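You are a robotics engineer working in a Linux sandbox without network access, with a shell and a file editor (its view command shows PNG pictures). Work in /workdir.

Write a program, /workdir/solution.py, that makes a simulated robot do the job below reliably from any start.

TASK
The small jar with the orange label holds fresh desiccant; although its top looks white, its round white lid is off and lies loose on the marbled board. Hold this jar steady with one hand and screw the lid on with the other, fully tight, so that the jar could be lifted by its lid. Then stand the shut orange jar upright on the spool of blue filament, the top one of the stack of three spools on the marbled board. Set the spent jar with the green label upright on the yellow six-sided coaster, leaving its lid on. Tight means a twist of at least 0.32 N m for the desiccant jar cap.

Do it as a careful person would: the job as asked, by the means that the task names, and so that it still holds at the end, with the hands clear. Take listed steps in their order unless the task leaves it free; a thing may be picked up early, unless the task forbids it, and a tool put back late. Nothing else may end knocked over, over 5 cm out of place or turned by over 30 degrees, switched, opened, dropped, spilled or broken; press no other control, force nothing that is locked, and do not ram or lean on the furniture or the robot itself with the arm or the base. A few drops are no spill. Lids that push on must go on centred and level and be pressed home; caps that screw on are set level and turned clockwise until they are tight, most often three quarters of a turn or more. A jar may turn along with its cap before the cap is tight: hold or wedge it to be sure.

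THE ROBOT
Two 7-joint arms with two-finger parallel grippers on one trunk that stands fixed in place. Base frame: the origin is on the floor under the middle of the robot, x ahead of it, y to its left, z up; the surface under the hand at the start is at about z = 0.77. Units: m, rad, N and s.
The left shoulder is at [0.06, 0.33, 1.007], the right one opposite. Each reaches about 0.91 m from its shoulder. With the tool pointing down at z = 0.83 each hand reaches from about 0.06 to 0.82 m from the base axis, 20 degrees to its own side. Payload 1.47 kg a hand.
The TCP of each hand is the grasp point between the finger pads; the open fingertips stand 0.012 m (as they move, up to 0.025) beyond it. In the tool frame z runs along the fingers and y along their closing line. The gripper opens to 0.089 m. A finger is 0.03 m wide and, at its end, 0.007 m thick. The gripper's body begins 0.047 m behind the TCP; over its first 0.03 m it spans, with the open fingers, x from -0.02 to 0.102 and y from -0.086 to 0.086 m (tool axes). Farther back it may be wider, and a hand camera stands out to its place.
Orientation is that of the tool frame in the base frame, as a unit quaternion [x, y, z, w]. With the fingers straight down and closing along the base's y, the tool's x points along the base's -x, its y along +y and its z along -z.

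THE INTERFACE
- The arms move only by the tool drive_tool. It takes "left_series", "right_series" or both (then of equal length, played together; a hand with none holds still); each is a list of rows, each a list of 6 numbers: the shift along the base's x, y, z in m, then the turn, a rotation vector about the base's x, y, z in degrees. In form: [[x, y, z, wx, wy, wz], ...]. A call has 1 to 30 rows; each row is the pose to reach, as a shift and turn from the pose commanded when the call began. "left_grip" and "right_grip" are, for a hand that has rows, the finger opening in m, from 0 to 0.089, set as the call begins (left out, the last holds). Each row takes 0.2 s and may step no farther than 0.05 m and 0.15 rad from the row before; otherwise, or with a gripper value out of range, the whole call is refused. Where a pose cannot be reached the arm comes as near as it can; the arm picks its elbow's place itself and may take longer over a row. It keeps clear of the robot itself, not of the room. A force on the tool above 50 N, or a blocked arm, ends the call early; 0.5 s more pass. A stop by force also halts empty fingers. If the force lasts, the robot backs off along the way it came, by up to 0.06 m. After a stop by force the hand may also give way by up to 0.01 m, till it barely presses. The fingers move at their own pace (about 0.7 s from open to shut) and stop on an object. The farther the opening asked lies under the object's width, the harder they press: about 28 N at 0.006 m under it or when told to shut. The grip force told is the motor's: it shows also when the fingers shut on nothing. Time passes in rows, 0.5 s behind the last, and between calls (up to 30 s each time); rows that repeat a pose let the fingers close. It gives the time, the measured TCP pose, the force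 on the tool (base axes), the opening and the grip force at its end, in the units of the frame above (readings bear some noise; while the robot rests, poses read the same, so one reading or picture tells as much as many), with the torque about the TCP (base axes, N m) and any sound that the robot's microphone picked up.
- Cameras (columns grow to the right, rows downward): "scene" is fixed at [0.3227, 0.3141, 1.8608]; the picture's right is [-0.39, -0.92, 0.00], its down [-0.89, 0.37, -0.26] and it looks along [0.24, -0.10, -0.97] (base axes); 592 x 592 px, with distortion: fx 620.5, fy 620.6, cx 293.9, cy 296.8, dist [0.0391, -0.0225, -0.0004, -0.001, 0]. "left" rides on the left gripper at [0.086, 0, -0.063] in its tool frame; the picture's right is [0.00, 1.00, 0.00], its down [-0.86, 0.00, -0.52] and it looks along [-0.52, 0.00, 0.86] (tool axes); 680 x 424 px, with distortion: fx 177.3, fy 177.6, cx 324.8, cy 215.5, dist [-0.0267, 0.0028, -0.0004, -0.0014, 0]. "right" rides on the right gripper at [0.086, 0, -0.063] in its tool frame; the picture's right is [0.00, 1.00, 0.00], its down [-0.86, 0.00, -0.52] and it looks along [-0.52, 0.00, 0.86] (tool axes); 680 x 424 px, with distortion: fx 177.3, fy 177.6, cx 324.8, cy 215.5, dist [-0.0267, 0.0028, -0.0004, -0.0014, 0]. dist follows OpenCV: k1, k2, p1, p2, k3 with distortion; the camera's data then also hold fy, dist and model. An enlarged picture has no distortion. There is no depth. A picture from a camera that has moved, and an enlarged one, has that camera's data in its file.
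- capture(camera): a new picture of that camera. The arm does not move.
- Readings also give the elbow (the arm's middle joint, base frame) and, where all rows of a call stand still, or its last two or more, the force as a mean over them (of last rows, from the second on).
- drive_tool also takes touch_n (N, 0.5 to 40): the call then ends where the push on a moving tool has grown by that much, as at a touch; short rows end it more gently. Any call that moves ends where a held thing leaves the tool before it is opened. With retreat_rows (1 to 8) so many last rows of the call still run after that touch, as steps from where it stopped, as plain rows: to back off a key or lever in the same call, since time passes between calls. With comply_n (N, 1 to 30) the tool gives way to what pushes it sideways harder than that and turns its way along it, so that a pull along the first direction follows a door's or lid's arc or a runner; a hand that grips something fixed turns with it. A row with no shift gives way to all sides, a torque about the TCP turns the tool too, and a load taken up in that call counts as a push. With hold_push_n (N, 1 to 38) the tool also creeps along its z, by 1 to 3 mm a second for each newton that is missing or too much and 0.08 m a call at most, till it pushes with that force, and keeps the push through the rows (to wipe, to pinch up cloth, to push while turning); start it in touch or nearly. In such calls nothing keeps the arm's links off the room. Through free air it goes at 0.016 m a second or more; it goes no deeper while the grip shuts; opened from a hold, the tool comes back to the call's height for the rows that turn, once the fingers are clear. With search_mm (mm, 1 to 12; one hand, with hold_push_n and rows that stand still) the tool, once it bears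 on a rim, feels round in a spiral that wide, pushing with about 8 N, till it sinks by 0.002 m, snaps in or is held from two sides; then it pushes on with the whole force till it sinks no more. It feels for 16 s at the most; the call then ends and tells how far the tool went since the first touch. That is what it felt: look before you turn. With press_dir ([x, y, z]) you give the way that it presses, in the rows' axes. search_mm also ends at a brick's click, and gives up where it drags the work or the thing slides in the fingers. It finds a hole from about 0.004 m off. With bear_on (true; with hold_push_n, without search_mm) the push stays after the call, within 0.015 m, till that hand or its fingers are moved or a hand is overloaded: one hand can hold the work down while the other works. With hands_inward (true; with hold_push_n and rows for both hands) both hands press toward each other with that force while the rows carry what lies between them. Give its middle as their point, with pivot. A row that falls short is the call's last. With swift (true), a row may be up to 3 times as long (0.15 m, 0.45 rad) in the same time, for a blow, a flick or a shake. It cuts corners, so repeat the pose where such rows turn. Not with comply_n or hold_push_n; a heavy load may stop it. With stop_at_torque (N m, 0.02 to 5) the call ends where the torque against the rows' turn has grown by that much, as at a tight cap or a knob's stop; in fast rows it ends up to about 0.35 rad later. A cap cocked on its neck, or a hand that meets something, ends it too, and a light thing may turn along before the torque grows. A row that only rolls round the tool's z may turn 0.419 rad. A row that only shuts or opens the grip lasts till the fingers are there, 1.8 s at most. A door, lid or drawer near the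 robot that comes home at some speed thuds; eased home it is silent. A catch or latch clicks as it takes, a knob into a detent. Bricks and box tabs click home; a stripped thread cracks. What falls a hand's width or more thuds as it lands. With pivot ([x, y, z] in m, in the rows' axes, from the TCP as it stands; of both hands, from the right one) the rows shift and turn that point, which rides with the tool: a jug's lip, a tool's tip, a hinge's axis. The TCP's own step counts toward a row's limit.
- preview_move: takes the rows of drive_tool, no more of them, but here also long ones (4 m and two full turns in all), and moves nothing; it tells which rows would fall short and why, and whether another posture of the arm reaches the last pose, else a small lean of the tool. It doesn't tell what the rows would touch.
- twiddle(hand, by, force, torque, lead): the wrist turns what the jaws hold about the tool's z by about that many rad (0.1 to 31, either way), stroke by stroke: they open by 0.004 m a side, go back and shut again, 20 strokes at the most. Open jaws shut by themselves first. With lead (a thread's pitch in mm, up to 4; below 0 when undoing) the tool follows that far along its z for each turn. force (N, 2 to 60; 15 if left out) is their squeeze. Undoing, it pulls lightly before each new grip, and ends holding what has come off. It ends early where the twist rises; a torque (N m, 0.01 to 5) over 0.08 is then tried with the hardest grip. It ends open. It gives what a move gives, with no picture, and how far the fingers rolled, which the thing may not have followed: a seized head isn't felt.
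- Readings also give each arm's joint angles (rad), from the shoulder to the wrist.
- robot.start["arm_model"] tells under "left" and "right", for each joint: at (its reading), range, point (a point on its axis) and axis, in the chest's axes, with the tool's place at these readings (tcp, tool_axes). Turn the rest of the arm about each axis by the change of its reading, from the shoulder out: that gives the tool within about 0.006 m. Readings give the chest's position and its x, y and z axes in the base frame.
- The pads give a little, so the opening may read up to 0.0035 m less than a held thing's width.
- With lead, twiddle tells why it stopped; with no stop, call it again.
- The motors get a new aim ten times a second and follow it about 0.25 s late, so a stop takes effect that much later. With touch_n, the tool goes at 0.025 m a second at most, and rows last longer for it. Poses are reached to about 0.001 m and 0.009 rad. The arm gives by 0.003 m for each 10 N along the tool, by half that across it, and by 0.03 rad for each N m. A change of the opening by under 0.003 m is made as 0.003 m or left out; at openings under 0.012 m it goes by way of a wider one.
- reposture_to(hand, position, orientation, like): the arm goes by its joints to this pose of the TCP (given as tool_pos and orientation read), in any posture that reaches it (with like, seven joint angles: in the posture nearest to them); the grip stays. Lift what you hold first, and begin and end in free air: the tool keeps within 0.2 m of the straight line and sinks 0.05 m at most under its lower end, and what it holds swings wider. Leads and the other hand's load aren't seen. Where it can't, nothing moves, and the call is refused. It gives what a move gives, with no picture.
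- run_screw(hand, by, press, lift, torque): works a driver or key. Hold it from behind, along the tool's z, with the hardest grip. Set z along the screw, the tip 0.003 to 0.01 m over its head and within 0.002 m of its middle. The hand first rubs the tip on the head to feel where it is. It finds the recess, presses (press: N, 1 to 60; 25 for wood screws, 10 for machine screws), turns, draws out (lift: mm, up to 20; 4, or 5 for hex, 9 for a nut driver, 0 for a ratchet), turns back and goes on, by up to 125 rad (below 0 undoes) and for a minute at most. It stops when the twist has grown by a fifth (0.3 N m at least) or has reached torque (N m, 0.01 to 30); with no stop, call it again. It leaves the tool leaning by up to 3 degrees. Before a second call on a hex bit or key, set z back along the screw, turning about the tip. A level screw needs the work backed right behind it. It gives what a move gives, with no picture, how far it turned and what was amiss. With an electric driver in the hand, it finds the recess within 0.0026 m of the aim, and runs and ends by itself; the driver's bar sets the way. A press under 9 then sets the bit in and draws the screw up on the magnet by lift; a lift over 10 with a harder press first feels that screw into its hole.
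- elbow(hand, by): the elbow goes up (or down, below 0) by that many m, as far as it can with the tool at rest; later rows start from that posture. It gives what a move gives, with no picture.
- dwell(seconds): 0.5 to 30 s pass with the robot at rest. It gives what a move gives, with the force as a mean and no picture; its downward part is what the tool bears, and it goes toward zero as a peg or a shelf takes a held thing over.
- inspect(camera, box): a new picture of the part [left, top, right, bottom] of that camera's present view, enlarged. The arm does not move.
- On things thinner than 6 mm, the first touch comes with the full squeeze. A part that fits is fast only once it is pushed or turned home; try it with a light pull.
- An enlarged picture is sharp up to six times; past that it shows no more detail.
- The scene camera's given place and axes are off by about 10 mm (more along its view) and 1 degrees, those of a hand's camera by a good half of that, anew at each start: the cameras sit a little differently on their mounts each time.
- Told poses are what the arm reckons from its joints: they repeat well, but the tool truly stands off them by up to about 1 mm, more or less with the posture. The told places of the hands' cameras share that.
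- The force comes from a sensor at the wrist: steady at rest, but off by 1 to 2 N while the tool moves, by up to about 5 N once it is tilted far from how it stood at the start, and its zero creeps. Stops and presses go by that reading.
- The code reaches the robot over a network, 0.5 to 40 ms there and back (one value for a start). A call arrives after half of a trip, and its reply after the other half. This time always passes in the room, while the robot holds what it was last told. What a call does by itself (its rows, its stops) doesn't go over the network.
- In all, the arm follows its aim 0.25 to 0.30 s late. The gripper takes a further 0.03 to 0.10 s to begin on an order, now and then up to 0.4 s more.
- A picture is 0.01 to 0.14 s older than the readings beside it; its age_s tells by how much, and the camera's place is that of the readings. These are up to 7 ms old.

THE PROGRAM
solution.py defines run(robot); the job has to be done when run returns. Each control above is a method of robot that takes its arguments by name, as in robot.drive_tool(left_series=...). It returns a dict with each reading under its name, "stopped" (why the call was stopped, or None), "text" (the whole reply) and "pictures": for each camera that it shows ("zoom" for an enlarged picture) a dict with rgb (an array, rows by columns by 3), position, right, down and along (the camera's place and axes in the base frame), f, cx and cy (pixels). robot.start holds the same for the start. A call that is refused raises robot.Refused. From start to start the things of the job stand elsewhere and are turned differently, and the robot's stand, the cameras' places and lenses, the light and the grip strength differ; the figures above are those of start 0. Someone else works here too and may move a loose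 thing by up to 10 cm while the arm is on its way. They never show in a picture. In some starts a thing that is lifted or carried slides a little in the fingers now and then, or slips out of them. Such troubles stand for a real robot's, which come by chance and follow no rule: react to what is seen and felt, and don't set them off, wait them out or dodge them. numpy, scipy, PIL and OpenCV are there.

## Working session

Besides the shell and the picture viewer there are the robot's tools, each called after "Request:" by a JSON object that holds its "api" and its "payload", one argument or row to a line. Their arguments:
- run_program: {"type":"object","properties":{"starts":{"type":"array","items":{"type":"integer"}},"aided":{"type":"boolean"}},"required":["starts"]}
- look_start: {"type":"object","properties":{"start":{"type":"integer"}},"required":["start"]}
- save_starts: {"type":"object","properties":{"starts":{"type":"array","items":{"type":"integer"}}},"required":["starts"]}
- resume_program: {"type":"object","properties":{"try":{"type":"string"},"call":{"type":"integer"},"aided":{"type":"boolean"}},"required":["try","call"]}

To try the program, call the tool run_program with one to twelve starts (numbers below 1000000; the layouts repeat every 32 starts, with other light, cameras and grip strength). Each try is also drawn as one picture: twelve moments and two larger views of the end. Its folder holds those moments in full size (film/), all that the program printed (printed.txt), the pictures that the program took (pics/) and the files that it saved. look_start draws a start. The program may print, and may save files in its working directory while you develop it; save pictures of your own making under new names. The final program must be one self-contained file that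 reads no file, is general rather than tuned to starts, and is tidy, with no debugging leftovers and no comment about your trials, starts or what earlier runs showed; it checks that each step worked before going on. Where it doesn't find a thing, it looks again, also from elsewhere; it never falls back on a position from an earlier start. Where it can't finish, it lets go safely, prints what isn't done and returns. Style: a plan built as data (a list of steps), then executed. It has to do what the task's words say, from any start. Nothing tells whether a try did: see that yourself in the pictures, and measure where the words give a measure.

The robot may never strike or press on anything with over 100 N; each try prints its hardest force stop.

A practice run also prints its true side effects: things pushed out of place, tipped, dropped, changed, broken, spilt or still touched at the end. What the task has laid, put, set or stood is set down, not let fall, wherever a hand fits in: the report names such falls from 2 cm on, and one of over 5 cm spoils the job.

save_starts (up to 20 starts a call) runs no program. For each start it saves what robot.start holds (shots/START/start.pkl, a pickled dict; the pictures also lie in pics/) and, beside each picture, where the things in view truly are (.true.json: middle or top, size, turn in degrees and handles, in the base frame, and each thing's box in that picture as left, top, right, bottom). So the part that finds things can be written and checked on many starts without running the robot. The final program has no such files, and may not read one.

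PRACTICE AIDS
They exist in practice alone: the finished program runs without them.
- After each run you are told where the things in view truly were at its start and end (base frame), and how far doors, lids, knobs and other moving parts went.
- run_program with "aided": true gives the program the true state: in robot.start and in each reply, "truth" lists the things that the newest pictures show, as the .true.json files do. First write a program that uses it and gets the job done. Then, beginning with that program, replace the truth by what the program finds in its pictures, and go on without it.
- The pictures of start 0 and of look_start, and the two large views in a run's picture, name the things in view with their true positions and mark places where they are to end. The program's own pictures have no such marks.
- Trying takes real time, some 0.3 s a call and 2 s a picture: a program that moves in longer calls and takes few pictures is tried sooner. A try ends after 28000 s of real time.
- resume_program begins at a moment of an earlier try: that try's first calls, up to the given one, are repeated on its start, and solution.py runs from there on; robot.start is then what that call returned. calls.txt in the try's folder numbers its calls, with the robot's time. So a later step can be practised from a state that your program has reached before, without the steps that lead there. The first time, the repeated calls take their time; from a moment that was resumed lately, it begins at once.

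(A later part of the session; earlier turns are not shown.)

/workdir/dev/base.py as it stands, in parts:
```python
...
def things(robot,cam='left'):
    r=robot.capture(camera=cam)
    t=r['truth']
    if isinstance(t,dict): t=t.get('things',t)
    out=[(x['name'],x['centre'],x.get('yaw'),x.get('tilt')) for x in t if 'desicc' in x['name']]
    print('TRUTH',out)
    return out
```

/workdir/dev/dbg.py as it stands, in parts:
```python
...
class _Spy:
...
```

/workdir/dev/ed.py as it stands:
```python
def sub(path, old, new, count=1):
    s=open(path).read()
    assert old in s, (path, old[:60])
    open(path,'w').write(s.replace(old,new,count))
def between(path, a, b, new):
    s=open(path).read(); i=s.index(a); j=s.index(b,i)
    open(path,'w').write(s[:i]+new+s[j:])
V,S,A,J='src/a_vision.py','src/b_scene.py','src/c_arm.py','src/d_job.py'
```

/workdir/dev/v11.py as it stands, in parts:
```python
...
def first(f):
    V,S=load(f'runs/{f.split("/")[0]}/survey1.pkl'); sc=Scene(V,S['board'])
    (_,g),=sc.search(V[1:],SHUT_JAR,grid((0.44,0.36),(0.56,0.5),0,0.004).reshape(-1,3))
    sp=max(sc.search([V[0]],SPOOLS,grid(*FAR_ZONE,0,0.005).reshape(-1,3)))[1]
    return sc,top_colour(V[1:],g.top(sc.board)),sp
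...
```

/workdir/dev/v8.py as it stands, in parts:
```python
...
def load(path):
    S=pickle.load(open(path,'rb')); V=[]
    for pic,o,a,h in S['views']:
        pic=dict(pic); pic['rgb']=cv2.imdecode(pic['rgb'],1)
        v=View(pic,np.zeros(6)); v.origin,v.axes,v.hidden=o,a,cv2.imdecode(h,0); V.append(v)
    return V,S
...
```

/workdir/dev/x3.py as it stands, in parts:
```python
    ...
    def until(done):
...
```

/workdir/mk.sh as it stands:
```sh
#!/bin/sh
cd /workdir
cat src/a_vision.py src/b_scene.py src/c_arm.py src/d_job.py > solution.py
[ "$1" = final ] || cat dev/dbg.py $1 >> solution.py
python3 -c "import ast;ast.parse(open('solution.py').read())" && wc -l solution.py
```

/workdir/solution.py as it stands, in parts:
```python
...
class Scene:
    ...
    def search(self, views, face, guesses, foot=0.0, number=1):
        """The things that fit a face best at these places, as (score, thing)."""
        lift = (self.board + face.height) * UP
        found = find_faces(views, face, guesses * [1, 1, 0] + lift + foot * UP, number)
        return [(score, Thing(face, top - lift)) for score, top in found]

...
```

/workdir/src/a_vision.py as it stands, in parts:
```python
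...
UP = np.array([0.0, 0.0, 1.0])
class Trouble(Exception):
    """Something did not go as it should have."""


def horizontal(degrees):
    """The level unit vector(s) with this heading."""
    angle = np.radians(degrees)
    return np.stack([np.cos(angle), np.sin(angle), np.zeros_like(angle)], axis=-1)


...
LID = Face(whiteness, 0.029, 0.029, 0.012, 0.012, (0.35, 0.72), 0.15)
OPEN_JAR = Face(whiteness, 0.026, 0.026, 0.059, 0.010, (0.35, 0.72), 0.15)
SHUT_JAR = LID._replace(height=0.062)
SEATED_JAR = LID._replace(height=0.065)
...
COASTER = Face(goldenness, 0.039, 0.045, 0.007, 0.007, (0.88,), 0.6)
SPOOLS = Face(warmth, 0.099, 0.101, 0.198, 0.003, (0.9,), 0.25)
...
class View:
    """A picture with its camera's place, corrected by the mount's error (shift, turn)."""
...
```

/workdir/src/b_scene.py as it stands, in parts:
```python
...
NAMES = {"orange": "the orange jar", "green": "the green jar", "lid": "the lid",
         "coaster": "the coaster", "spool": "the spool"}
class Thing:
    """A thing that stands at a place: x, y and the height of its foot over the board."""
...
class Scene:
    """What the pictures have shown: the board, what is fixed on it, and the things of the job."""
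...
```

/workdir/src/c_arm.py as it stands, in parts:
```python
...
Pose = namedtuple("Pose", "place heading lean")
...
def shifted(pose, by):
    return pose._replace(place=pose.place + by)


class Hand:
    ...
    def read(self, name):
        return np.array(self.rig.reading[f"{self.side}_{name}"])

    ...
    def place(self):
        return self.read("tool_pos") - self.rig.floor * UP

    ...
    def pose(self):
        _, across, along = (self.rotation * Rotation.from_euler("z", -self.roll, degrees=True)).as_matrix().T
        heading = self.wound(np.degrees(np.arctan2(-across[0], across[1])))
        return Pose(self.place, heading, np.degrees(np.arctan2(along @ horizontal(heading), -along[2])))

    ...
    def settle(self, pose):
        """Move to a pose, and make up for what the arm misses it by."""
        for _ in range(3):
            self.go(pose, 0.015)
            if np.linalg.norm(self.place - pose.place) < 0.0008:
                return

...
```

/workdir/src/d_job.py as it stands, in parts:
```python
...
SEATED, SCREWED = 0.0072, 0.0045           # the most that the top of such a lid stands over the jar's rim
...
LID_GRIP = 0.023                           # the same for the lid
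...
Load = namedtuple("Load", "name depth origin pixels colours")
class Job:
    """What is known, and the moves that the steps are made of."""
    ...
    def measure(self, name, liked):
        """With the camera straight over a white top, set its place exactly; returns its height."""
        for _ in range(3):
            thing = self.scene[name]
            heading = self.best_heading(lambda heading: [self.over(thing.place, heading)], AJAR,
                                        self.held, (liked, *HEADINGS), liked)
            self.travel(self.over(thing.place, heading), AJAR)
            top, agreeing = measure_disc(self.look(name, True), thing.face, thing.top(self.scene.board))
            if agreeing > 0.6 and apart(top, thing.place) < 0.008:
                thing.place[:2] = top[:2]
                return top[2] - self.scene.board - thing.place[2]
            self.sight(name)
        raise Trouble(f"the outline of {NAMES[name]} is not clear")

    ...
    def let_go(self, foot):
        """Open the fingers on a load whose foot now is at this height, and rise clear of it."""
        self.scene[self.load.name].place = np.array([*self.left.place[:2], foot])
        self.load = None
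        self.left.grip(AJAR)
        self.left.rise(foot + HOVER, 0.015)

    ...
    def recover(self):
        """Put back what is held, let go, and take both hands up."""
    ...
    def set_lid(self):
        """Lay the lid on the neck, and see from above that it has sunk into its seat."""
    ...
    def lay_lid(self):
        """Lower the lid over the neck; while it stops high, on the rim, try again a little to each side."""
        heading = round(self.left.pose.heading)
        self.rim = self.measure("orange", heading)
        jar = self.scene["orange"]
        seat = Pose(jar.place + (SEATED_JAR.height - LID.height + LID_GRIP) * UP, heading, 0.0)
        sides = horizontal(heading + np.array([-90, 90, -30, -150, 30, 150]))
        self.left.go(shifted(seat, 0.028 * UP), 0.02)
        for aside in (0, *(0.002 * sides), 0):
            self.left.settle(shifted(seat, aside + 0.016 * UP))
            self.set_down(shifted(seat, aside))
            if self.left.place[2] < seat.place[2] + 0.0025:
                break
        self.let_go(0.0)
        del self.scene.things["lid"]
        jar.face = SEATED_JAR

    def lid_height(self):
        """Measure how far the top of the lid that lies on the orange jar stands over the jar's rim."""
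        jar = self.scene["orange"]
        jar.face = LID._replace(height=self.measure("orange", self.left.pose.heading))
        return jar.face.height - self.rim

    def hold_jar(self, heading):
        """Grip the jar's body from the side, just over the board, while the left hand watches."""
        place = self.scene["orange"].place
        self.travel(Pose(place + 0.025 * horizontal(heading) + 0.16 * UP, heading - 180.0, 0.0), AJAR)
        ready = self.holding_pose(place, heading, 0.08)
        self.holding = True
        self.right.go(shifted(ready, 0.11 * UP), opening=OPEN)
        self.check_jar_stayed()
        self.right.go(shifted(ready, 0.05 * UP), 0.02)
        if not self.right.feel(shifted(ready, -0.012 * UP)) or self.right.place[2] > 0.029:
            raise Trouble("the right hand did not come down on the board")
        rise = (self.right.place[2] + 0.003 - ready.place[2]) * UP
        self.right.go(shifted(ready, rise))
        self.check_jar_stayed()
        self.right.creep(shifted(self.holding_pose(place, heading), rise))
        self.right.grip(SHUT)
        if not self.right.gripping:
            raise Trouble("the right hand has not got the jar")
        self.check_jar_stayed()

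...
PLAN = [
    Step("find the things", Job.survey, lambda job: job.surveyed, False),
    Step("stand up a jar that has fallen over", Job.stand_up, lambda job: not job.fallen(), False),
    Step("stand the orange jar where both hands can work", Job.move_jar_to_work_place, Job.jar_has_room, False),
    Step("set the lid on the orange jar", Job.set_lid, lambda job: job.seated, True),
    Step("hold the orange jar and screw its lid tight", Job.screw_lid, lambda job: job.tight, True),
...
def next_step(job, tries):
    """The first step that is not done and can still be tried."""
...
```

```bash
cd /workdir; sed -n 1,14p dev/v8.py; cat > dev/x5.py <<'EOF'

def restore(robot, run, things):
    """dev only: a Job with the state of an earlier try"""
    import re
    spy=_Spy(robot); job=Job(spy)
    line=next(l for l in open(f'/workdir/runs/{run}/log.txt') if l.startswith('things'))
    job.rig.mount=np.array([float(x) for x in line.split('mount [')[1].split(']')[0].split()])
    d=_pk.load(open(f'/workdir/runs/{run}/survey1.pkl','rb')); views=[]
    for p,o,a,h in d['views']:
        v=View({**p,'rgb':cv2.imdecode(p['rgb'],-1)},np.zeros(6)); v.origin,v.axes,v.hidden=o,a,cv2.imdecode(h,-1); views.append(v)
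    job.scene=Scene(views,d['board']); job.rig.floor=d['board']
    job.scene.things=things; job.surveyed=True
    return job
def finish(robot,job,until=lambda s:False):
    tries=dict.fromkeys(PLAN,0)
    while (step:=next_step(job,tries)) and not until(step):
        tries[step]+=1
        try: step.act(job)
        except (Trouble,robot.Refused) as e:
            print('  ',step.words,e,flush=True); job.recover()
def things46():
    return {'spool':Thing(SPOOLS,[0.8661,0.3795,0]),'orange':Thing(OPEN_JAR,[0.4711,0.2695,0]),'green':Thing(SHUT_JAR,[0.5519,0.4184,0]),'coaster':Thing(COASTER,[0.411,0.3485,0])}
EOF
cat > dev/x6.py <<'EOF'

def run(robot):
    job=restore(robot,'020_start46',things46()); job.rig.floor=0.7865; job.rim=0.05904
    job.scene['orange'].face=SEATED_JAR
    job.set_lid(); print('seated',job.seated,job.scene['orange'].face.height-job.rim)
    finish(robot,job,lambda s:s is PLAN[5]); print('tight',job.tight)
EOF
./mk.sh "dev/x5.py dev/x6.py"
```

```text
import pickle,time,sys,glob
sys.path.insert(0,'.')
for f in 'a_vision b_scene'.split(): exec(open(f'src/{f}.py').read())
from mont import mont
from PIL import Image
np.set_printoptions(precision=3,suppress=True,linewidth=200)
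def load(path):
    S=pickle.load(open(path,'rb')); V=[]
    for pic,o,a,h in S['views']:
        pic=dict(pic); pic['rgb']=cv2.imdecode(pic['rgb'],1)
        v=View(pic,np.zeros(6)); v.origin,v.axes,v.hidden=o,a,cv2.imdecode(h,0); V.append(v)
    return V,S
def crop(v,p,r,z=160):
    u,w,_=v.pixels(p+r*RING); c=np.array([u.mean(),w.mean()]); h=max(np.ptp(u),np.ptp(w))/2
1378 solution.py
```

Request:
{"api": "resume_program", "payload": {
  "try": "020_start46",
  "call": 62
}}

```text
start 46: the program ran to its end; ended at 158 s after 78 calls; force stops 0; side effects: none; picture: runs/022_start46/film.png
truly, at the start (base frame, m): desiccant jar middle [0.511, 0.281, 0.815], turned -28.0 degrees; filament spool middle [0.865, 0.382, 0.951], turned -10.0 degrees; desiccant jar middle [0.55, 0.42, 0.815], turned -90.0 degrees; hexagon coaster middle [0.409, 0.349, 0.789], turned -83.0 degrees; first filament printer head middle [0.696, 0.07, 0.945], slid to 0.0 (shut 0.0, open 0.235); memory stick middle [0.573, 0.03, 0.812], turned 90.0 degrees; desiccant jar cap middle [0.44, 0.2, 0.792], turned -90.0 degrees; first filament printer home button middle [0.544, -0.105, 0.821], slid to -0.0 (shut 0.0, open 0.003); first filament printer heat button middle [0.544, -0.131, 0.821], slid to -0.0 (shut 0.0, open 0.003); first filament printer first levelling wheel middle [0.67, 0.035, 0.853], turned to 0.0 degrees (shut -90.0, open 90.0); first filament printer feed tube middle [0.747, -0.025, 0.977]; first filament printer feed button middle [0.544, -0.156, 0.821], slid to -0.0 (shut 0.0, open 0.003); first filament printer gantry middle [0.757, 0.029, 0.962], slid to -0.0004 (shut -0.012, open 0.2); first filament printer extruder lever middle [0.781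, 0.065, 1.011], turned to 0.0 degrees (shut 0.0, open 40.0); first filament printer print button middle [0.544, -0.182, 0.821], slid to -0.0 (shut 0.0, open 0.003); first filament printer middle [0.73, -0.012, 1.098], turned -90.0 degrees
truly, at the end (base frame, m): desiccant jar middle [0.475, 0.272, 0.815], turned -45.0 degrees; filament spool middle [0.865, 0.382, 0.951], turned -10.0 degrees; desiccant jar middle [0.55, 0.42, 0.815], turned -90.0 degrees; hexagon coaster middle [0.409, 0.349, 0.789], turned -83.0 degrees; desiccant jar cap middle [0.475, 0.272, 0.842], turned -8.0 degrees; memory stick middle [0.573, 0.03, 0.812], turned 90.0 degrees; desiccant jar cap middle [0.55, 0.42, 0.842], turned -90.0 degrees; first filament printer first levelling wheel middle [0.67, 0.035, 0.853], turned to 0.0 degrees (shut -90.0, open 90.0); first filament printer head middle [0.696, 0.07, 0.945], slid to 0.0 (shut 0.0, open 0.235); first filament printer wiring loom middle [0.728, 0.223, 0.857]; first filament printer home button middle [0.544, -0.105, 0.821], slid to -0.0 (shut 0.0, open 0.003); first filament printer heat button middle [0.544, -0.131, 0.821], slid to -0.0 (shut 0.0, open 0.003); marbled board middle [0.715, 0.095, 0.778], turned -90.0 degrees; first filament printer feed button middle [0.544, -0.156, 0.821], slid to -0.0 (shut 0.0, open 0.003); first filament printer print button middle [0.544, -0.182, 0.821], slid to -0.0 (shut 0.0, open 0.003); first filament printer stop button middle [0.544, -0.207, 0.821], slid to -0.0 (shut 0.0, open 0.003)
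truly, parts that move: first filament printer head slides from 0 (shut) to 235 (open) mm: 0 at the start, 0 to 0 on the way, 0 at the end; first filament printer home button slides from 0 (shut) to 3 (open) mm: -0 at the start, -0 to -0 on the way, -0 at the end; first filament printer heat button slides from 0 (shut) to 3 (open) mm: -0 at the start, -0 to -0 on the way, -0 at the end; first filament printer first levelling wheel turns from -90 (shut) to 90 (open) degrees: 0 at the start, 0 to 0 on the way, 0 at the end; first filament printer feed button slides from 0 (shut) to 3 (open) mm: -0 at the start, -0 to -0 on the way, -0 at the end; first filament printer gantry slides from -12 (shut) to 200 (open) mm: -0.4 at the start, -0.4 to -0.4 on the way, -0.4 at the end; first filament printer extruder lever turns from 0 (shut) to 40 (open) degrees: 0 at the start, 0 to 0 on the way, 0 at the end; first filament printer print button slides from 0 (shut) to 3 (open) mm: -0 at the start, -0 to -0 on the way, -0 at the end
seated True 0.006136380050230872
the lid is tight after 262 degrees, at 0.53 N m
tight True
```

```bash
cd /workdir; grep -E "^>|^<|disc|touch_n" runs/022_start46/log.txt | grep -v best_heading | head -24 | cut -c1-130
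cat > dev/x7.py <<'EOF'

ERR=(0.001,0.0)
def run(robot):
    job=restore(robot,'020_start46',things46()); job.rig.floor=0.7865
    job.scene.things['lid']=Thing(LID,[0.4417,0.1985,0])
    job.load=Load('lid',LID_GRIP,Pose(np.array([0.4419,0.1979,0.023]),-70.,0.),None,None)
    m=job.measure; first=[1]
    def measure(name,liked):
        r=m(name,liked)
        if first: first.pop(); job.scene['orange'].place+=ERR[0]*horizontal(20.)+ERR[1]*horizontal(-70.)
        return r
    job.measure=measure
    sd=job.set_down
    def set_down(p):
        sd(p); e=1000*(job.left.place-[0.4711,0.2695,0]); print('c %.1f h %.1f z %.1f'%(e@horizontal(20.),e@horizontal(-70.),e[2]))
    job.set_down=set_down
    job.lay_lid(); print(job.lid_height(),job.scene['orange'].place)
EOF
sed -i 's/^ERR=.*/ERR=(-0.0012,-0.003)/' dev/x7.py; ./mk.sh "dev/x5.py dev/x7.py"
```

```text
> set_lid
> lid_height
> measure orange -70.04953118076037
  disc [0.4758 0.2689 0.853 ] 0.98
< measure 0.06721773956640464
< lid_height 0.008177739566404642
  #6 t70.2 l [0.4767, 0.2689, 0.865] w 0.0716 F [0.1, -0.1, 0.2] Tz 0.01 0.08 {'touch_n': 5}   q [-0.2, -0.0, 0.3, 2.4, 0.0, 0.8, 
> take lid 0.023 0.025
> measure orange -70
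  disc [0.4749 0.2704 0.8446] 1.0
< measure 0.058813172062961994
  #20 t80.2 l [0.4746, 0.2701, 0.865] w 0.0577 F [0.1, 0.0, 0.3] Tz 0.0 0.12 {'touch_n': 3} stopped in row 5 (left hand): the forc
  #23 t82.8 l [0.4732, 0.2694, 0.8649] w 0.0577 F [0.0, 0.3, 0.8] Tz 0.0 0.09 {'touch_n': 3} stopped in row 6 (left hand): the for
> let_go 0.0
> lid_height
> measure orange -70.04978564885869
  disc [0.4747 0.2715 0.8507] 0.89
< measure 0.06494955211319287
< lid_height 0.006136380050230872
> screw_lid
> hold_jar 90
> sight orange 0.008
< sight True
  #35 t95.5 r [0.474, 0.1916, 0.8095] w 0.08 F [0.7, 0.3, 0.9] Tz 0.0 0.1 {'touch_n': 3} stopped in row 16 (right hand): the force
1389 solution.py
```

Request:
{"api": "resume_program", "payload": {
  "try": "020_start46",
  "call": 53
}}

```text
start 46: the program crashed; ended at 89 s after 41 calls; force stops 0; side effects: none; picture: runs/023_start46/film.png
truly, at the start (base frame, m): desiccant jar middle [0.511, 0.281, 0.815], turned -28.0 degrees; filament spool middle [0.865, 0.382, 0.951], turned -10.0 degrees; desiccant jar middle [0.55, 0.42, 0.815], turned -90.0 degrees; hexagon coaster middle [0.409, 0.349, 0.789], turned -83.0 degrees; first filament printer head middle [0.696, 0.07, 0.945], slid to 0.0 (shut 0.0, open 0.235); memory stick middle [0.573, 0.03, 0.812], turned 90.0 degrees; desiccant jar cap middle [0.44, 0.2, 0.792], turned -90.0 degrees; first filament printer home button middle [0.544, -0.105, 0.821], slid to -0.0 (shut 0.0, open 0.003); first filament printer heat button middle [0.544, -0.131, 0.821], slid to -0.0 (shut 0.0, open 0.003); first filament printer first levelling wheel middle [0.67, 0.035, 0.853], turned to 0.0 degrees (shut -90.0, open 90.0); first filament printer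 feed tube middle [0.747, -0.025, 0.977]; first filament printer feed button middle [0.544, -0.156, 0.821], slid to -0.0 (shut 0.0, open 0.003); first filament printer gantry middle [0.757, 0.029, 0.962], slid to -0.0004 (shut -0.012, open 0.2); first filament printer extruder lever middle [0.781, 0.065, 1.011], turned to 0.0 degrees (shut 0.0, open 40.0); first filament printer print button middle [0.544, -0.182, 0.821], slid to -0.0 (shut 0.0, open 0.003); first filament printer middle [0.73, -0.012, 1.098], turned -90.0 degrees
truly, at the end (base frame, m): desiccant jar middle [0.471, 0.27, 0.815], turned -38.0 degrees; filament spool middle [0.865, 0.382, 0.951], turned -10.0 degrees; desiccant jar middle [0.55, 0.42, 0.815], turned -90.0 degrees; hexagon coaster middle [0.409, 0.349, 0.789], turned -83.0 degrees; desiccant jar cap middle [0.468, 0.275, 0.846], turned -91.0 degrees; memory stick middle [0.573, 0.03, 0.812], turned 90.0 degrees; first filament printer wiring loom middle [0.728, 0.223, 0.857]; first filament printer first levelling wheel middle [0.67, 0.035, 0.853], turned to 0.0 degrees (shut -90.0, open 90.0); first filament printer head middle [0.696, 0.07, 0.945], slid to 0.0 (shut 0.0, open 0.235); desiccant jar cap middle [0.55, 0.42, 0.842], turned -90.0 degrees; marbled board middle [0.715, 0.095, 0.778], turned -90.0 degrees; first filament printer home button middle [0.544, -0.105, 0.821], slid to -0.0 (shut 0.0, open 0.003); first filament printer heat button middle [0.544, -0.131, 0.821], slid to -0.0 (shut 0.0, open 0.003); first filament printer feed button middle [0.544, -0.156, 0.821], slid to -0.0 (shut 0.0, open 0.003); first filament printer gantry middle [0.757, 0.029, 0.962], slid to -0.0004 (shut -0.012, open 0.2); first filament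 printer print button middle [0.544, -0.182, 0.821], slid to -0.0 (shut 0.0, open 0.003)
truly, parts that move: first filament printer head slides from 0 (shut) to 235 (open) mm: 0 at the start, 0 to 0 on the way, 0 at the end; first filament printer home button slides from 0 (shut) to 3 (open) mm: -0 at the start, -0 to -0 on the way, -0 at the end; first filament printer heat button slides from 0 (shut) to 3 (open) mm: -0 at the start, -0 to -0 on the way, -0 at the end; first filament printer first levelling wheel turns from -90 (shut) to 90 (open) degrees: 0 at the start, 0 to 0 on the way, 0 at the end; first filament printer feed button slides from 0 (shut) to 3 (open) mm: -0 at the start, -0 to -0 on the way, -0 at the end; first filament printer gantry slides from -12 (shut) to 200 (open) mm: -0.4 at the start, -0.4 to -0.4 on the way, -0.4 at the end; first filament printer extruder lever turns from 0 (shut) to 40 (open) degrees: 0 at the start, 0 to 0 on the way, 0 at the end; first filament printer print button slides from 0 (shut) to 3 (open) mm: -0 at the start, -0 to -0 on the way, -0 at the end
c -0.9 h -3.3 z 81.6
c -2.6 h -3.5 z 81.4
c 0.5 h -3.2 z 80.9
c -1.4 h -1.2 z 81.1
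c -1.8 h -4.8 z 81.2
c 0.2 h -1.3 z 80.3
c -0.2 h -5.1 z 80.8
c -0.7 h -3.2 z 81.0
Traceback (most recent call last):
  File "solution.py", line 1389, in run
    job.lay_lid(); print(job.lid_height(),job.scene['orange'].place)
                         ~~~~~~~~~~~~~~^^
  File "solution.py", line 1308, in g
    try: r=f(self,*a,**k)
           ~^^^^^^^^^^^^^
  File "solution.py", line 1092, in lid_height
    jar.face = LID._replace(height=self.measure("orange", self.left.pose.heading))
                                   ~~~~~~~~~~~~^^^^^^^^^^^^^^^^^^^^^^^^^^^^^^^^^^
  File "solution.py", line 1381, in measure
    r=m(name,liked)
  File "solution.py", line 1308, in g
    try: r=f(self,*a,**k)
           ~^^^^^^^^^^^^^
  File "solution.py", line 773, in measure
    raise Trouble(f"the outline of {NAMES[name]} is not clear")
<run_path>.Trouble: the outline of the orange jar is not clear
```

```bash
cd /workdir; sed -n '/let_go/,$p' runs/023_start46/log.txt | grep -v best_heading | cut -c1-130; ls runs/023_start46/pics | tail -20
```

```text
> let_go 0.0
  #25 t84.9 l [0.4684, 0.2728, 0.8675] w 0.0716 F [-0.1, 0.2, 0.0] Tz 0.01 0.11 {'left_grip': 0.072}   q [-0.2, -0.0, 0.3, 2.4, 0.
  #26 t86.0 l [0.4689, 0.2727, 0.8912] w 0.0716 F [0.0, 0.3, -0.1] Tz 0.0 0.13 {}   q [-0.2, -0.1, 0.3, 2.4, 0.0, 0.9, 2.0]
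> lid_height
> measure orange -70.30323363819184
  #28 t87.3 l [0.4977, 0.1907, 0.897] w 0.0716 F [0.0, -0.2, 0.2] Tz 0.01 0.1 {'left_grip': 0.072}   q [-0.1, 0.1, 0.4, 2.2, -0.0,
  #29 cap 
  disc [0.47   0.2738 0.8497] 0.47
> sight orange
  #31 cap 
  search h0.065 [(0.82, [0.47, 0.274, 0.0])]
< sight True
  place [0.4687 0.2722 0.    ]
  #33 t88.3 l [0.4979, 0.1916, 0.8966] w 0.0716 F [-0.1, 0.0, 0.1] Tz 0.0 0.1 {'left_grip': 0.072}   q [-0.1, 0.1, 0.4, 2.2, -0.0,
  #34 cap 
  disc [0.4701 0.2735 0.8498] 0.48
> sight orange
  #36 cap 
  search h0.065 [(0.84, [0.47, 0.274, -0.0])]
< sight True
  place [0.4687 0.2722 0.    ]
  #38 t89.4 l [0.4979, 0.1914, 0.8967] w 0.0716 F [0.0, 0.2, 0.0] Tz 0.0 0.1 {'left_grip': 0.072}   q [-0.1, 0.1, 0.4, 2.2, -0.0, 
  #39 cap 
  disc [0.4701 0.2733 0.85  ] 0.43
> sight orange
  #41 cap 
  search h0.065 [(0.82, [0.47, 0.274, 0.0])]
< sight True
  place [0.4687 0.2722 0.    ]
! measure the outline of the orange jar is not clear
! lid_height the outline of the orange jar is not clear
067_zoom.json
067_zoom.png
096_left.json
096_left.png
097_zoom.json
097_zoom.png
098_left.json
098_left.png
102_left.json
102_left.png
103_zoom.json
103_zoom.png
104_left.json
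104_left.png
107_left.json
107_left.png
108_zoom.json
108_zoom.png
109_left.json
109_left.png
```

```bash
cd /workdir; python3 -c "
from PIL import Image
a=[Image.open(f).convert('RGB').resize((400,400)) for f in ('runs/023_start46/pics/097_zoom.png','runs/023_start46/pics/067_zoom.png')]
m=Image.new('RGB',(800,400)); [m.paste(x,(400*i,0)) for i,x in enumerate(a)]; m.save('/tmp/m.png')"
```

```text
(no output)
```

View /tmp/m.png

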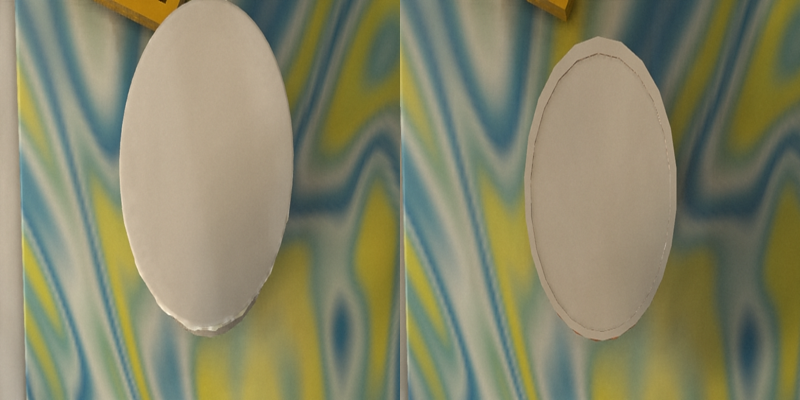

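```bash
cd /workdir; cat > /tmp/e.py <<'EOF'
exec(open('dev/ed.py').read())
sub(V,'''    """Something did not go as it should have."""
''','''    """Something did not go as it should have."""


class Askew(Trouble):
    """A top is there, but does not show as a level disc."""
''')
sub(J,'raise Trouble(f"the outline of {NAMES[name]} is not clear")','raise Askew(f"the top of {NAMES[name]} does not look level and round")')
between(J,"        for aside in (0, *(0.002 * sides), 0):","    def hold_jar",
'''        for aside in (0, *(0.0025 * sides)):
            self.left.settle(shifted(seat, aside + 0.016 * UP))
            self.set_down(shifted(seat, aside))
            if self.left.place[2] < seat.place[2] + 0.0033:
                break
        else:
            raise Trouble("the lid does not go over the neck")
        self.let_go(0.0)
        del self.scene.things["lid"]
        jar.face = SEATED_JAR

    def lid_height(self):
        """Measure how far the top of the lid on the orange jar stands over its rim; one askew counts as high."""
        try:
            height = self.measure("orange", self.left.pose.heading)
        except Askew:
            height = self.rim + SEATED + 0.001
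        self.scene["orange"].face = LID._replace(height=height)
        return height - self.rim

''')
EOF
python3 /tmp/e.py; cat > dev/x6.py <<'EOF'

def run(robot):
    job=restore(robot,'020_start46',things46()); job.rig.floor=0.7865; job.rim=0.05904
    job.surveyed=False
    finish(robot,job,lambda s:s is PLAN[4]); print('seated',job.seated,job.scene['orange'].face.height-job.rim)
EOF
./mk.sh "dev/x5.py dev/x6.py"; sed -n 77,84p runs/023_start46/calls.txt
```

```text
1386 solution.py
77 84.0 s drive_tool
78 84.9 s drive_tool
79 86.0 s drive_tool
80 86.0 s preview_move
81 87.3 s drive_tool
82 87.3 s capture
83 87.4 s inspect
84 87.4 s capture
```

Request:
{"api": "resume_program", "payload": {
  "try": "023_start46",
  "call": 79
}}

```text
start 46: the program ran to its end; ended at 113 s after 23 calls; force stops 0; side effects: none; picture: runs/024_start46/film.png
truly, at the start (base frame, m): desiccant jar middle [0.511, 0.281, 0.815], turned -28.0 degrees; filament spool middle [0.865, 0.382, 0.951], turned -10.0 degrees; desiccant jar middle [0.55, 0.42, 0.815], turned -90.0 degrees; hexagon coaster middle [0.409, 0.349, 0.789], turned -83.0 degrees; first filament printer head middle [0.696, 0.07, 0.945], slid to 0.0 (shut 0.0, open 0.235); memory stick middle [0.573, 0.03, 0.812], turned 90.0 degrees; desiccant jar cap middle [0.44, 0.2, 0.792], turned -90.0 degrees; first filament printer home button middle [0.544, -0.105, 0.821], slid to -0.0 (shut 0.0, open 0.003); first filament printer heat button middle [0.544, -0.131, 0.821], slid to -0.0 (shut 0.0, open 0.003); first filament printer first levelling wheel middle [0.67, 0.035, 0.853], turned to 0.0 degrees (shut -90.0, open 90.0); first filament printer feed tube middle [0.747, -0.025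, 0.977]; first filament printer feed button middle [0.544, -0.156, 0.821], slid to -0.0 (shut 0.0, open 0.003); first filament printer gantry middle [0.757, 0.029, 0.962], slid to -0.0004 (shut -0.012, open 0.2); first filament printer extruder lever middle [0.781, 0.065, 1.011], turned to 0.0 degrees (shut 0.0, open 40.0); first filament printer print button middle [0.544, -0.182, 0.821], slid to -0.0 (shut 0.0, open 0.003); first filament printer middle [0.73, -0.012, 1.098], turned -90.0 degrees
truly, at the end (base frame, m): desiccant jar middle [0.471, 0.27, 0.815], turned -38.0 degrees; filament spool middle [0.865, 0.382, 0.951], turned -10.0 degrees; desiccant jar middle [0.55, 0.42, 0.815], turned -90.0 degrees; hexagon coaster middle [0.409, 0.349, 0.789], turned -83.0 degrees; desiccant jar cap middle [0.468, 0.275, 0.846], turned -91.0 degrees; first filament printer wiring loom middle [0.728, 0.223, 0.857]; desiccant jar cap middle [0.55, 0.42, 0.842], turned -90.0 degrees; memory stick middle [0.573, 0.03, 0.812], turned 90.0 degrees; first filament printer head middle [0.696, 0.07, 0.945], slid to 0.0 (shut 0.0, open 0.235); first filament printer first levelling wheel middle [0.67, 0.035, 0.853], turned to 0.0 degrees (shut -90.0, open 90.0); marbled board middle [0.715, 0.095, 0.778], turned -90.0 degrees; first filament printer home button middle [0.544, -0.105, 0.821], slid to -0.0 (shut 0.0, open 0.003); first filament printer gantry middle [0.757, 0.029, 0.962], slid to -0.0004 (shut -0.012, open 0.2); first filament printer heat button middle [0.544, -0.131, 0.821], slid to -0.0 (shut 0.0, open 0.003); first filament printer feed button middle [0.544, -0.156, 0.821], slid to -0.0 (shut 0.0, open 0.003); first filament printer print button middle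 [0.544, -0.182, 0.821], slid to -0.0 (shut 0.0, open 0.003)
truly, parts that move: first filament printer head slides from 0 (shut) to 235 (open) mm: 0 at the start, 0 to 0 on the way, 0 at the end; first filament printer home button slides from 0 (shut) to 3 (open) mm: -0 at the start, -0 to -0 on the way, -0 at the end; first filament printer heat button slides from 0 (shut) to 3 (open) mm: -0 at the start, -0 to -0 on the way, -0 at the end; first filament printer first levelling wheel turns from -90 (shut) to 90 (open) degrees: 0 at the start, 0 to 0 on the way, 0 at the end; first filament printer feed button slides from 0 (shut) to 3 (open) mm: -0 at the start, -0 to -0 on the way, -0 at the end; first filament printer gantry slides from -12 (shut) to 200 (open) mm: -0.4 at the start, -0.4 to -0.4 on the way, -0.4 at the end; first filament printer extruder lever turns from 0 (shut) to 40 (open) degrees: 0 at the start, 0 to 0 on the way, 0 at the end; first filament printer print button slides from 0 (shut) to 3 (open) mm: -0 at the start, -0 to -0 on the way, -0 at the end
seated True 0.005287853128605892
```

```bash
cd /workdir; grep -E "^>|^<|disc|things" runs/024_start46/log.txt | grep -v best_heading | cut -c1-200; echo; for f in runs/01[56]_*/log.txt runs/020_*/log.txt; do awk '/^> lid_height/{on=1} /disc/&&on{printf "%s ", $NF} /^< lid_height/{on=0; printf "| "}' $f; done; echo; cat runs/020_*/log.txt runs/016_*/log.txt | grep "  disc" | awk '{print $NF}' | sort -n | uniq -c | head -20 | tr '\n' ';'
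```

```text
> survey
things {'spool': ([0.8665, 0.3797, 0.0], 0.198), 'orange': ([0.4683, 0.2744, -0.0], 0.071), 'green': ([0.5521, 0.4184, 0.0], 0.062), 'coaster': ([0.4105, 0.3486, 0.0], 0.007)} mount [-0.0004 -0.0018  
> set_lid
> lid_height
> measure orange -40.1327362067895
  disc [0.4699 0.2734 0.8496] 0.6
> sight orange
< sight True
  disc [0.4698 0.2734 0.8501] 0.64
< measure 0.0643278531286059
< lid_height 0.005287853128605892

1.0 | 1.0 | 0.98 | 1.0 | 1.0 | 1.0 | 1.0 | 1.0 | 1.0 | 0.97 | 1.0 | 1.0 | 1.0 | 1.0 | 0.99 | 0.98 | 1.0 | 1.0 | 1.0 | 1.0 | 1.0 | 0.98 | 0.99 | 0.99 | 1.0 | 1.0 | 1.0 | 1.0 | 1.0 | 0.98 | 0.99 | 0.97 | 1.0 | 1.0 | 1.0 | 1.0 | 1.0 | 1.0 | 1.0 | 1.0 | 1.0 | 1.0 | 1.0 | 1.0 | 1.0 | 1.0 | 1.0 | 0.98 | 0.99 | 0.99 | 1.0 | 0.99 | 0.97 | 1.0 | 0.98 | 1.0 | 1.0 | 0.99 | 0.98 | 1.0 | 1.0 | 1.0 | 0.99 | 1.0 | 1.0 | 0.97 | 0.99 | 1.0 | 1.0 | 0.99 | 1.0 | 1.0 | 0.97 | 0.92 | 0.7 | 0.59 0.97 0.91 1.0 | 0.99 | 
      1 0.59;      1 0.7;      1 0.91;      1 0.92;      2 0.94;      1 0.95;      2 0.96;      6 0.97;     13 0.98;     22 0.99;    110 1.0;
```

```bash
cd /workdir; grep -H "  disc" runs/01[1-9]_*/log.txt | awk '$NF<0.93{print $1,$NF}' | sed 's/runs\///; s/\/log.txt://' | tr '\n' ';'; echo; cat runs/01[1-9]_*/log.txt | grep -c "  disc"; sed -i 's/if agreeing > 0.6 and apart/if agreeing > 0.8 and apart/' src/d_job.py; ./mk.sh "dev/x5.py dev/x6.py"
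```

```text
015_start22 0.92;019_start17 0.92;019_start22 0.9;019_start22 0.92;
253
1386 solution.py
```

Request:
{"api": "resume_program", "payload": {
  "try": "023_start46",
  "call": 79
}}

```text
start 46: the program ran to its end; ended at 152 s after 64 calls; force stops 0; side effects: none; picture: runs/025_start46/film.png
truly, at the start (base frame, m): desiccant jar middle [0.511, 0.281, 0.815], turned -28.0 degrees; filament spool middle [0.865, 0.382, 0.951], turned -10.0 degrees; desiccant jar middle [0.55, 0.42, 0.815], turned -90.0 degrees; hexagon coaster middle [0.409, 0.349, 0.789], turned -83.0 degrees; first filament printer head middle [0.696, 0.07, 0.945], slid to 0.0 (shut 0.0, open 0.235); memory stick middle [0.573, 0.03, 0.812], turned 90.0 degrees; desiccant jar cap middle [0.44, 0.2, 0.792], turned -90.0 degrees; first filament printer home button middle [0.544, -0.105, 0.821], slid to -0.0 (shut 0.0, open 0.003); first filament printer heat button middle [0.544, -0.131, 0.821], slid to -0.0 (shut 0.0, open 0.003); first filament printer first levelling wheel middle [0.67, 0.035, 0.853], turned to 0.0 degrees (shut -90.0, open 90.0); first filament printer feed tube middle [0.747, -0.025, 0.977]; first filament printer feed button middle [0.544, -0.156, 0.821], slid to -0.0 (shut 0.0, open 0.003); first filament printer gantry middle [0.757, 0.029, 0.962], slid to -0.0004 (shut -0.012, open 0.2); first filament printer extruder lever middle [0.781, 0.065, 1.011], turned to 0.0 degrees (shut 0.0, open 40.0); first filament printer print button middle [0.544, -0.182, 0.821], slid to -0.0 (shut 0.0, open 0.003); first filament printer middle [0.73, -0.012, 1.098], turned -90.0 degrees
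truly, at the end (base frame, m): desiccant jar middle [0.473, 0.27, 0.815], turned -36.0 degrees; filament spool middle [0.865, 0.382, 0.951], turned -10.0 degrees; desiccant jar middle [0.55, 0.42, 0.815], turned -90.0 degrees; hexagon coaster middle [0.409, 0.349, 0.789], turned -83.0 degrees; desiccant jar cap middle [0.473, 0.27, 0.845], turned -88.0 degrees; first filament printer wiring loom middle [0.728, 0.223, 0.857]; memory stick middle [0.573, 0.03, 0.812], turned 90.0 degrees; desiccant jar cap middle [0.55, 0.42, 0.842], turned -90.0 degrees; first filament printer head middle [0.696, 0.07, 0.945], slid to 0.0 (shut 0.0, open 0.235); first filament printer first levelling wheel middle [0.67, 0.035, 0.853], turned to 0.0 degrees (shut -90.0, open 90.0); marbled board middle [0.715, 0.095, 0.778], turned -90.0 degrees; first filament printer gantry middle [0.757, 0.029, 0.962], slid to -0.0004 (shut -0.012, open 0.2); first filament printer home button middle [0.544, -0.105, 0.821], slid to -0.0 (shut 0.0, open 0.003); first filament printer heat button middle [0.544, -0.131, 0.821], slid to -0.0 (shut 0.0, open 0.003); first filament printer feed button middle [0.544, -0.156, 0.821], slid to -0.0 (shut 0.0, open 0.003); first filament printer print button middle [0.544, -0.182, 0.821], slid to -0.0 (shut 0.0, open 0.003)
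truly, parts that move: first filament printer head slides from 0 (shut) to 235 (open) mm: 0 at the start, 0 to 0 on the way, 0 at the end; first filament printer home button slides from 0 (shut) to 3 (open) mm: -0 at the start, -0 to -0 on the way, -0 at the end; first filament printer heat button slides from 0 (shut) to 3 (open) mm: -0 at the start, -0 to -0 on the way, -0 at the end; first filament printer first levelling wheel turns from -90 (shut) to 90 (open) degrees: 0 at the start, 0 to 0 on the way, 0 at the end; first filament printer feed button slides from 0 (shut) to 3 (open) mm: -0 at the start, -0 to -0 on the way, -0 at the end; first filament printer gantry slides from -12 (shut) to 200 (open) mm: -0.4 at the start, -0.4 to -0.4 on the way, -0.4 at the end; first filament printer extruder lever turns from 0 (shut) to 40 (open) degrees: 0 at the start, 0 to 0 on the way, 0 at the end; first filament printer print button slides from 0 (shut) to 3 (open) mm: -0 at the start, -0 to -0 on the way, -0 at the end
   set the lid on the orange jar the lid has met something too early
seated True 0.006247903168994373
```

```bash
cd /workdir; sed -n '/^> set_lid/,$p' runs/025_start46/log.txt | grep -vE "best_heading|search|cap $|tilt" | cut -c1-125 | head -90
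```

```text
> set_lid
> lid_height
> measure orange -40.24089007493501
  #16 t111.6 l [0.534, 0.2187, 0.8962] w 0.0716 F [0.6, -0.1, 0.1] Tz -0.01 0.08 {'left_grip': 0.072}   q [-0.1, 0.1, 0.4, 2.
  disc [0.47   0.2735 0.8501] 0.65
> sight orange
< sight True
  place [0.4685 0.2745 0.    ]
  #21 t112.6 l [0.5341, 0.2187, 0.8965] w 0.0716 F [0.1, 0.0, 0.0] Tz 0.0 0.09 {'left_grip': 0.072}   q [-0.1, 0.1, 0.4, 2.1,
  disc [0.4699 0.2734 0.8501] 0.63
> sight orange
< sight True
  place [0.4685 0.2745 0.    ]
  #26 t113.6 l [0.5348, 0.2195, 0.8967] w 0.0716 F [0.1, -0.1, 0.0] Tz 0.0 0.06 {'left_grip': 0.072}   q [-0.1, 0.1, 0.4, 2.1
  disc [0.4696 0.2731 0.8502] 0.64
> sight orange
< sight True
  place [0.4685 0.2745 0.    ]
! measure the top of the orange jar does not look level and round
< lid_height 0.008200000000000006
  #30 t115.1 l [0.4677, 0.2742, 0.8918] w 0.0716 F [0.2, 0.0, 0.0] Tz 0.01 0.1 {'left_grip': 0.072}   q [-0.2, -0.1, 0.3, 2.4
  #31 t117.0 l [0.469, 0.2745, 0.8642] w 0.0716 F [0.1, 0.3, -0.1] Tz 0.01 0.08 {'touch_n': 5}   q [-0.2, -0.0, 0.3, 2.4, 0.0
> take lid 0.023 0.025
  #32 t117.9 l [0.469, 0.2745, 0.8644] w 0.0577 F [0.1, 0.3, -0.1] Tz 0.01 0.09 {'left_grip': 0.04}   q [-0.2, -0.0, 0.3, 2.4
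  #34 t119.3 l [0.4685, 0.2748, 0.8896] w 0.0577 F [0.1, 0.3, -0.3] Tz 0.01 0.12 {}   q [-0.2, -0.1, 0.3, 2.4, 0.0, 0.9, 2.5]
  changed 0.000 of 7032
> measure orange -40
  #37 t120.8 l [0.5348, 0.2179, 0.8963] w 0.0577 F [0.1, 0.1, -0.3] Tz 0.0 0.12 {}   q [-0.1, 0.1, 0.3, 2.1, -0.1, 0.9, 2.7]
  changed 0.000 of 7032
  disc [0.4728 0.2697 0.8447] 1.0
< measure 0.058928057469311845
  place [0.4728 0.2697 0.    ]
  #41 t122.6 l [0.4722, 0.2709, 0.8909] w 0.0577 F [0.1, 0.0, -0.3] Tz 0.0 0.11 {}   q [-0.2, -0.1, 0.3, 2.4, 0.0, 0.9, 2.6]
  #42 t123.5 l [0.4731, 0.269, 0.8784] w 0.0577 F [0.2, 0.3, 0.0] Tz 0.01 0.13 {}   q [-0.2, -0.0, 0.3, 2.4, 0.0, 0.8, 2.6]
  #43 t124.5 l [0.4733, 0.2693, 0.8751] w 0.0577 F [0.1, 0.2, -0.1] Tz 0.0 0.12 {'touch_n': 3} stopped in row 3 (left hand): 
! set_lid the lid has met something too early
> recover
> put_back
  #44 t125.5 l [0.4731, 0.2697, 0.8743] w 0.0577 F [0.0, 0.4, -0.1] Tz 0.0 0.12 {'touch_n': 3} stopped in row 2 (left hand): 
  #45 t126.4 l [0.4731, 0.2696, 0.8744] w 0.0725 F [0.1, 0.2, -0.2] Tz 0.0 0.12 {'left_grip': 0.072}   q [-0.2, -0.0, 0.3, 2.
  #46 t127.5 l [0.4726, 0.2704, 0.9117] w 0.0725 F [0.2, 0.1, -0.2] Tz 0.01 0.1 {}   q [-0.2, -0.1, 0.3, 2.3, 0.0, 0.9, 2.6]
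> survey
  #47 t129.0 l [0.4732, 0.2701, 1.0366] w 0.0887 F [-0.1, -0.1, -0.2] Tz 0.02 0.12 {'left_grip': 0.089}   q [-0.2, -0.2, 0.3,
  #49 t130.8 l [0.4088, 0.42, 1.0461] w 0.0887 F [0.2, 0.0, 0.0] Tz 0.01 0.12 {}   q [-0.3, -0.6, -0.0, 2.5, 0.2, 1.0, 2.4]
  #51 t133.9 l [0.4615, 0.4895, 1.037] w 0.0887 F [0.0, 0.4, -0.2] Tz 0.01 0.09 {}   q [-0.2, -0.2, -0.2, 2.0, -0.0, 1.3, 1.2
  #53 t137.0 l [0.4796, 0.4001, 1.0365] w 0.0887 F [-0.3, 0.1, -0.2] Tz 0.01 0.08 {}   q [0.0, -0.2, -0.2, 2.0, -0.0, 1.3, 0.
  #55 t139.1 l [0.6997, 0.4298, 1.1561] w 0.0887 F [0.2, 0.4, -0.7] Tz -0.01 0.1 {}   q [-0.0, 0.2, -0.2, 1.4, 0.2, 1.0, -0.2
  #57 t142.8 l [0.4302, 0.2999, 1.0164] w 0.0887 F [-0.2, 0.0, -0.1] Tz 0.02 0.09 {}   q [0.1, -0.4, -0.2, 2.3, 0.3, 1.3, 1.4
  #59 t145.2 l [0.4406, 0.2403, 1.0272] w 0.0887 F [0.1, 0.2, -0.2] Tz 0.01 0.11 {}   q [0.0, -0.3, 0.2, 2.2, 0.1, 1.3, 2.6]
things {'spool': ([0.8651, 0.3805, 0.0], 0.198), 'orange': ([0.474, 0.2682, 0.0], 0.065), 'green': ([0.5521, 0.4183, 0.0], 0.
> set_lid
> lid_height
> measure orange -40.1327362067895
  #62 t151.9 l [0.5392, 0.2124, 0.8953] w 0.0719 F [-0.3, 0.4, 0.3] Tz 0.01 0.12 {'left_grip': 0.072}   q [0.0, 0.2, 0.2, 2.1
  disc [0.4741 0.2691 0.851 ] 0.92
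< measure 0.06517596063830622
  place [0.4741 0.2691 0.    ]
< lid_height 0.006247903168994373
```

```bash
cd /workdir; ./mk.sh final; python3 -m pyflakes solution.py 2>&1 | head; awk 'length>120{print FILENAME":"FNR": "length}' src/*.py; python3 - <<'EOF'
import ast,re,collections
s=open('/workdir/solution.py').read(); t=ast.parse(s)
names=[n.name for n in ast.walk(t) if isinstance(n,(ast.FunctionDef,ast.ClassDef))]
names+=[x.id for n in t.body if isinstance(n,ast.Assign) for tg in n.targets for x in ast.walk(tg) if isinstance(x,ast.Name)]
print([n for n in names if len(re.findall(r'\b'+n+r'\b',s))<2])
print([ (i+1,l.strip()) for i,l in enumerate(s.split('\n')) if re.search(r'print|open\(|truth|debug|TODO|trial',l)])
EOF
sed -n '/# The lid ---/,/def hold_jar/p' src/d_job.py
```

```text
1278 solution.py
python3.13: No module named pyflakes
src/c_arm.py:104: 125
['run', '__getitem__']
[(1179, 'print(f"the lid is tight after {turned:.0f} degrees, at {max(twists):.2f} N m")'), (1272, 'print(f"{step.words}: {trouble}")'), (1276, 'print(f"while letting go: {trouble}")'), (1278, 'print("not done: " + "; ".join(undone) if undone else "all done")')]
    # The lid ---------------------------------------------------------------------------------

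    def set_lid(self):
        """Lay the lid on the neck, and see from above that it has sunk into its seat."""
        jar = self.scene["orange"]
        if "lid" in self.scene.things or jar.face == OPEN_JAR:
            jar.face = OPEN_JAR
            self.take_lid()
            self.lay_lid()
        if self.lid_height() > SEATED:
            self.retake_lid()
            self.lay_lid()
            if self.lid_height() > SEATED:
                raise Trouble("the lid does not sink into its seat")
        self.seated = True

    def lid_heading(self, lid, height):
        jar = self.scene["orange"].place

        def poses(heading):
            return [self.over(lid, heading), Pose(lid * [1, 1, 0] + height * UP, heading, 0.0), self.over(jar, heading)]

        return self.best_heading(poses, AJAR, ("lid",) if height < 0.05 else ("lid", "orange"))

    def take_lid(self):
        def above(place):
            heading = self.lid_heading(place, LID_GRIP)
            self.measure("lid", heading)
            return Pose(self.scene["lid"].place + HOVER * UP, heading, 0.0)

        pose = self.hover("lid", above, AJAR)
        self.left.go(shifted(pose, (0.075 - HOVER) * UP), 0.015)
        touched = self.left.feel(shifted(pose, (FINGERTIP - 0.008 - HOVER) * UP))
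        felt = self.left.place[2] - FINGERTIP
        if not touched or abs(self.rig.floor + felt - self.scene.board) > 0.006:
            raise Trouble("the fingers did not come down on the board beside the lid")
        self.rig.floor += felt
        self.left.go(shifted(pose, (LID_GRIP - HOVER) * UP))
        self.take("lid", LID_GRIP, 0.02)

    def retake_lid(self):
        jar = self.scene["orange"]
        foot = jar.face.height - LID.height
        pose = Pose(jar.place + HOVER * UP, self.left.pose.heading, 0.0)
        self.travel(pose, AJAR)
        self.left.creep(shifted(pose, (foot + LID_GRIP - HOVER) * UP))
        self.scene.things["lid"] = Thing(LID, jar.place + foot * UP)
        jar.face = OPEN_JAR
        self.take("lid", LID_GRIP, 0.025)

    def lay_lid(self):
        """Lower the lid over the neck; while it stops high, on the rim, try again a little to each side."""
        heading = round(self.left.pose.heading)
        self.rim = self.measure("orange", heading)
        jar = self.scene["orange"]
        seat = Pose(jar.place + (SEATED_JAR.height - LID.height + LID_GRIP) * UP, heading, 0.0)
        sides = horizontal(heading + np.array([-90, 90, -30, -150, 30, 150]))
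        self.left.go(shifted(seat, 0.028 * UP), 0.02)
        for aside in (0, *(0.0025 * sides)):
            self.left.settle(shifted(seat, aside + 0.016 * UP))
            self.set_down(shifted(seat, aside))
            if self.left.place[2] < seat.place[2] + 0.0033:
                break
        else:
            raise Trouble("the lid does not go over the neck")
        self.let_go(0.0)
        del self.scene.things["lid"]
        jar.face = SEATED_JAR

    def lid_height(self):
        """Measure how far the top of the lid on the orange jar stands over its rim; one askew counts as high."""
        try:
            height = self.measure("orange", self.left.pose.heading)
        except Askew:
            height = self.rim + SEATED + 0.001
        self.scene["orange"].face = LID._replace(height=height)
        return height - self.rim

    def hold_jar(self, heading):
```

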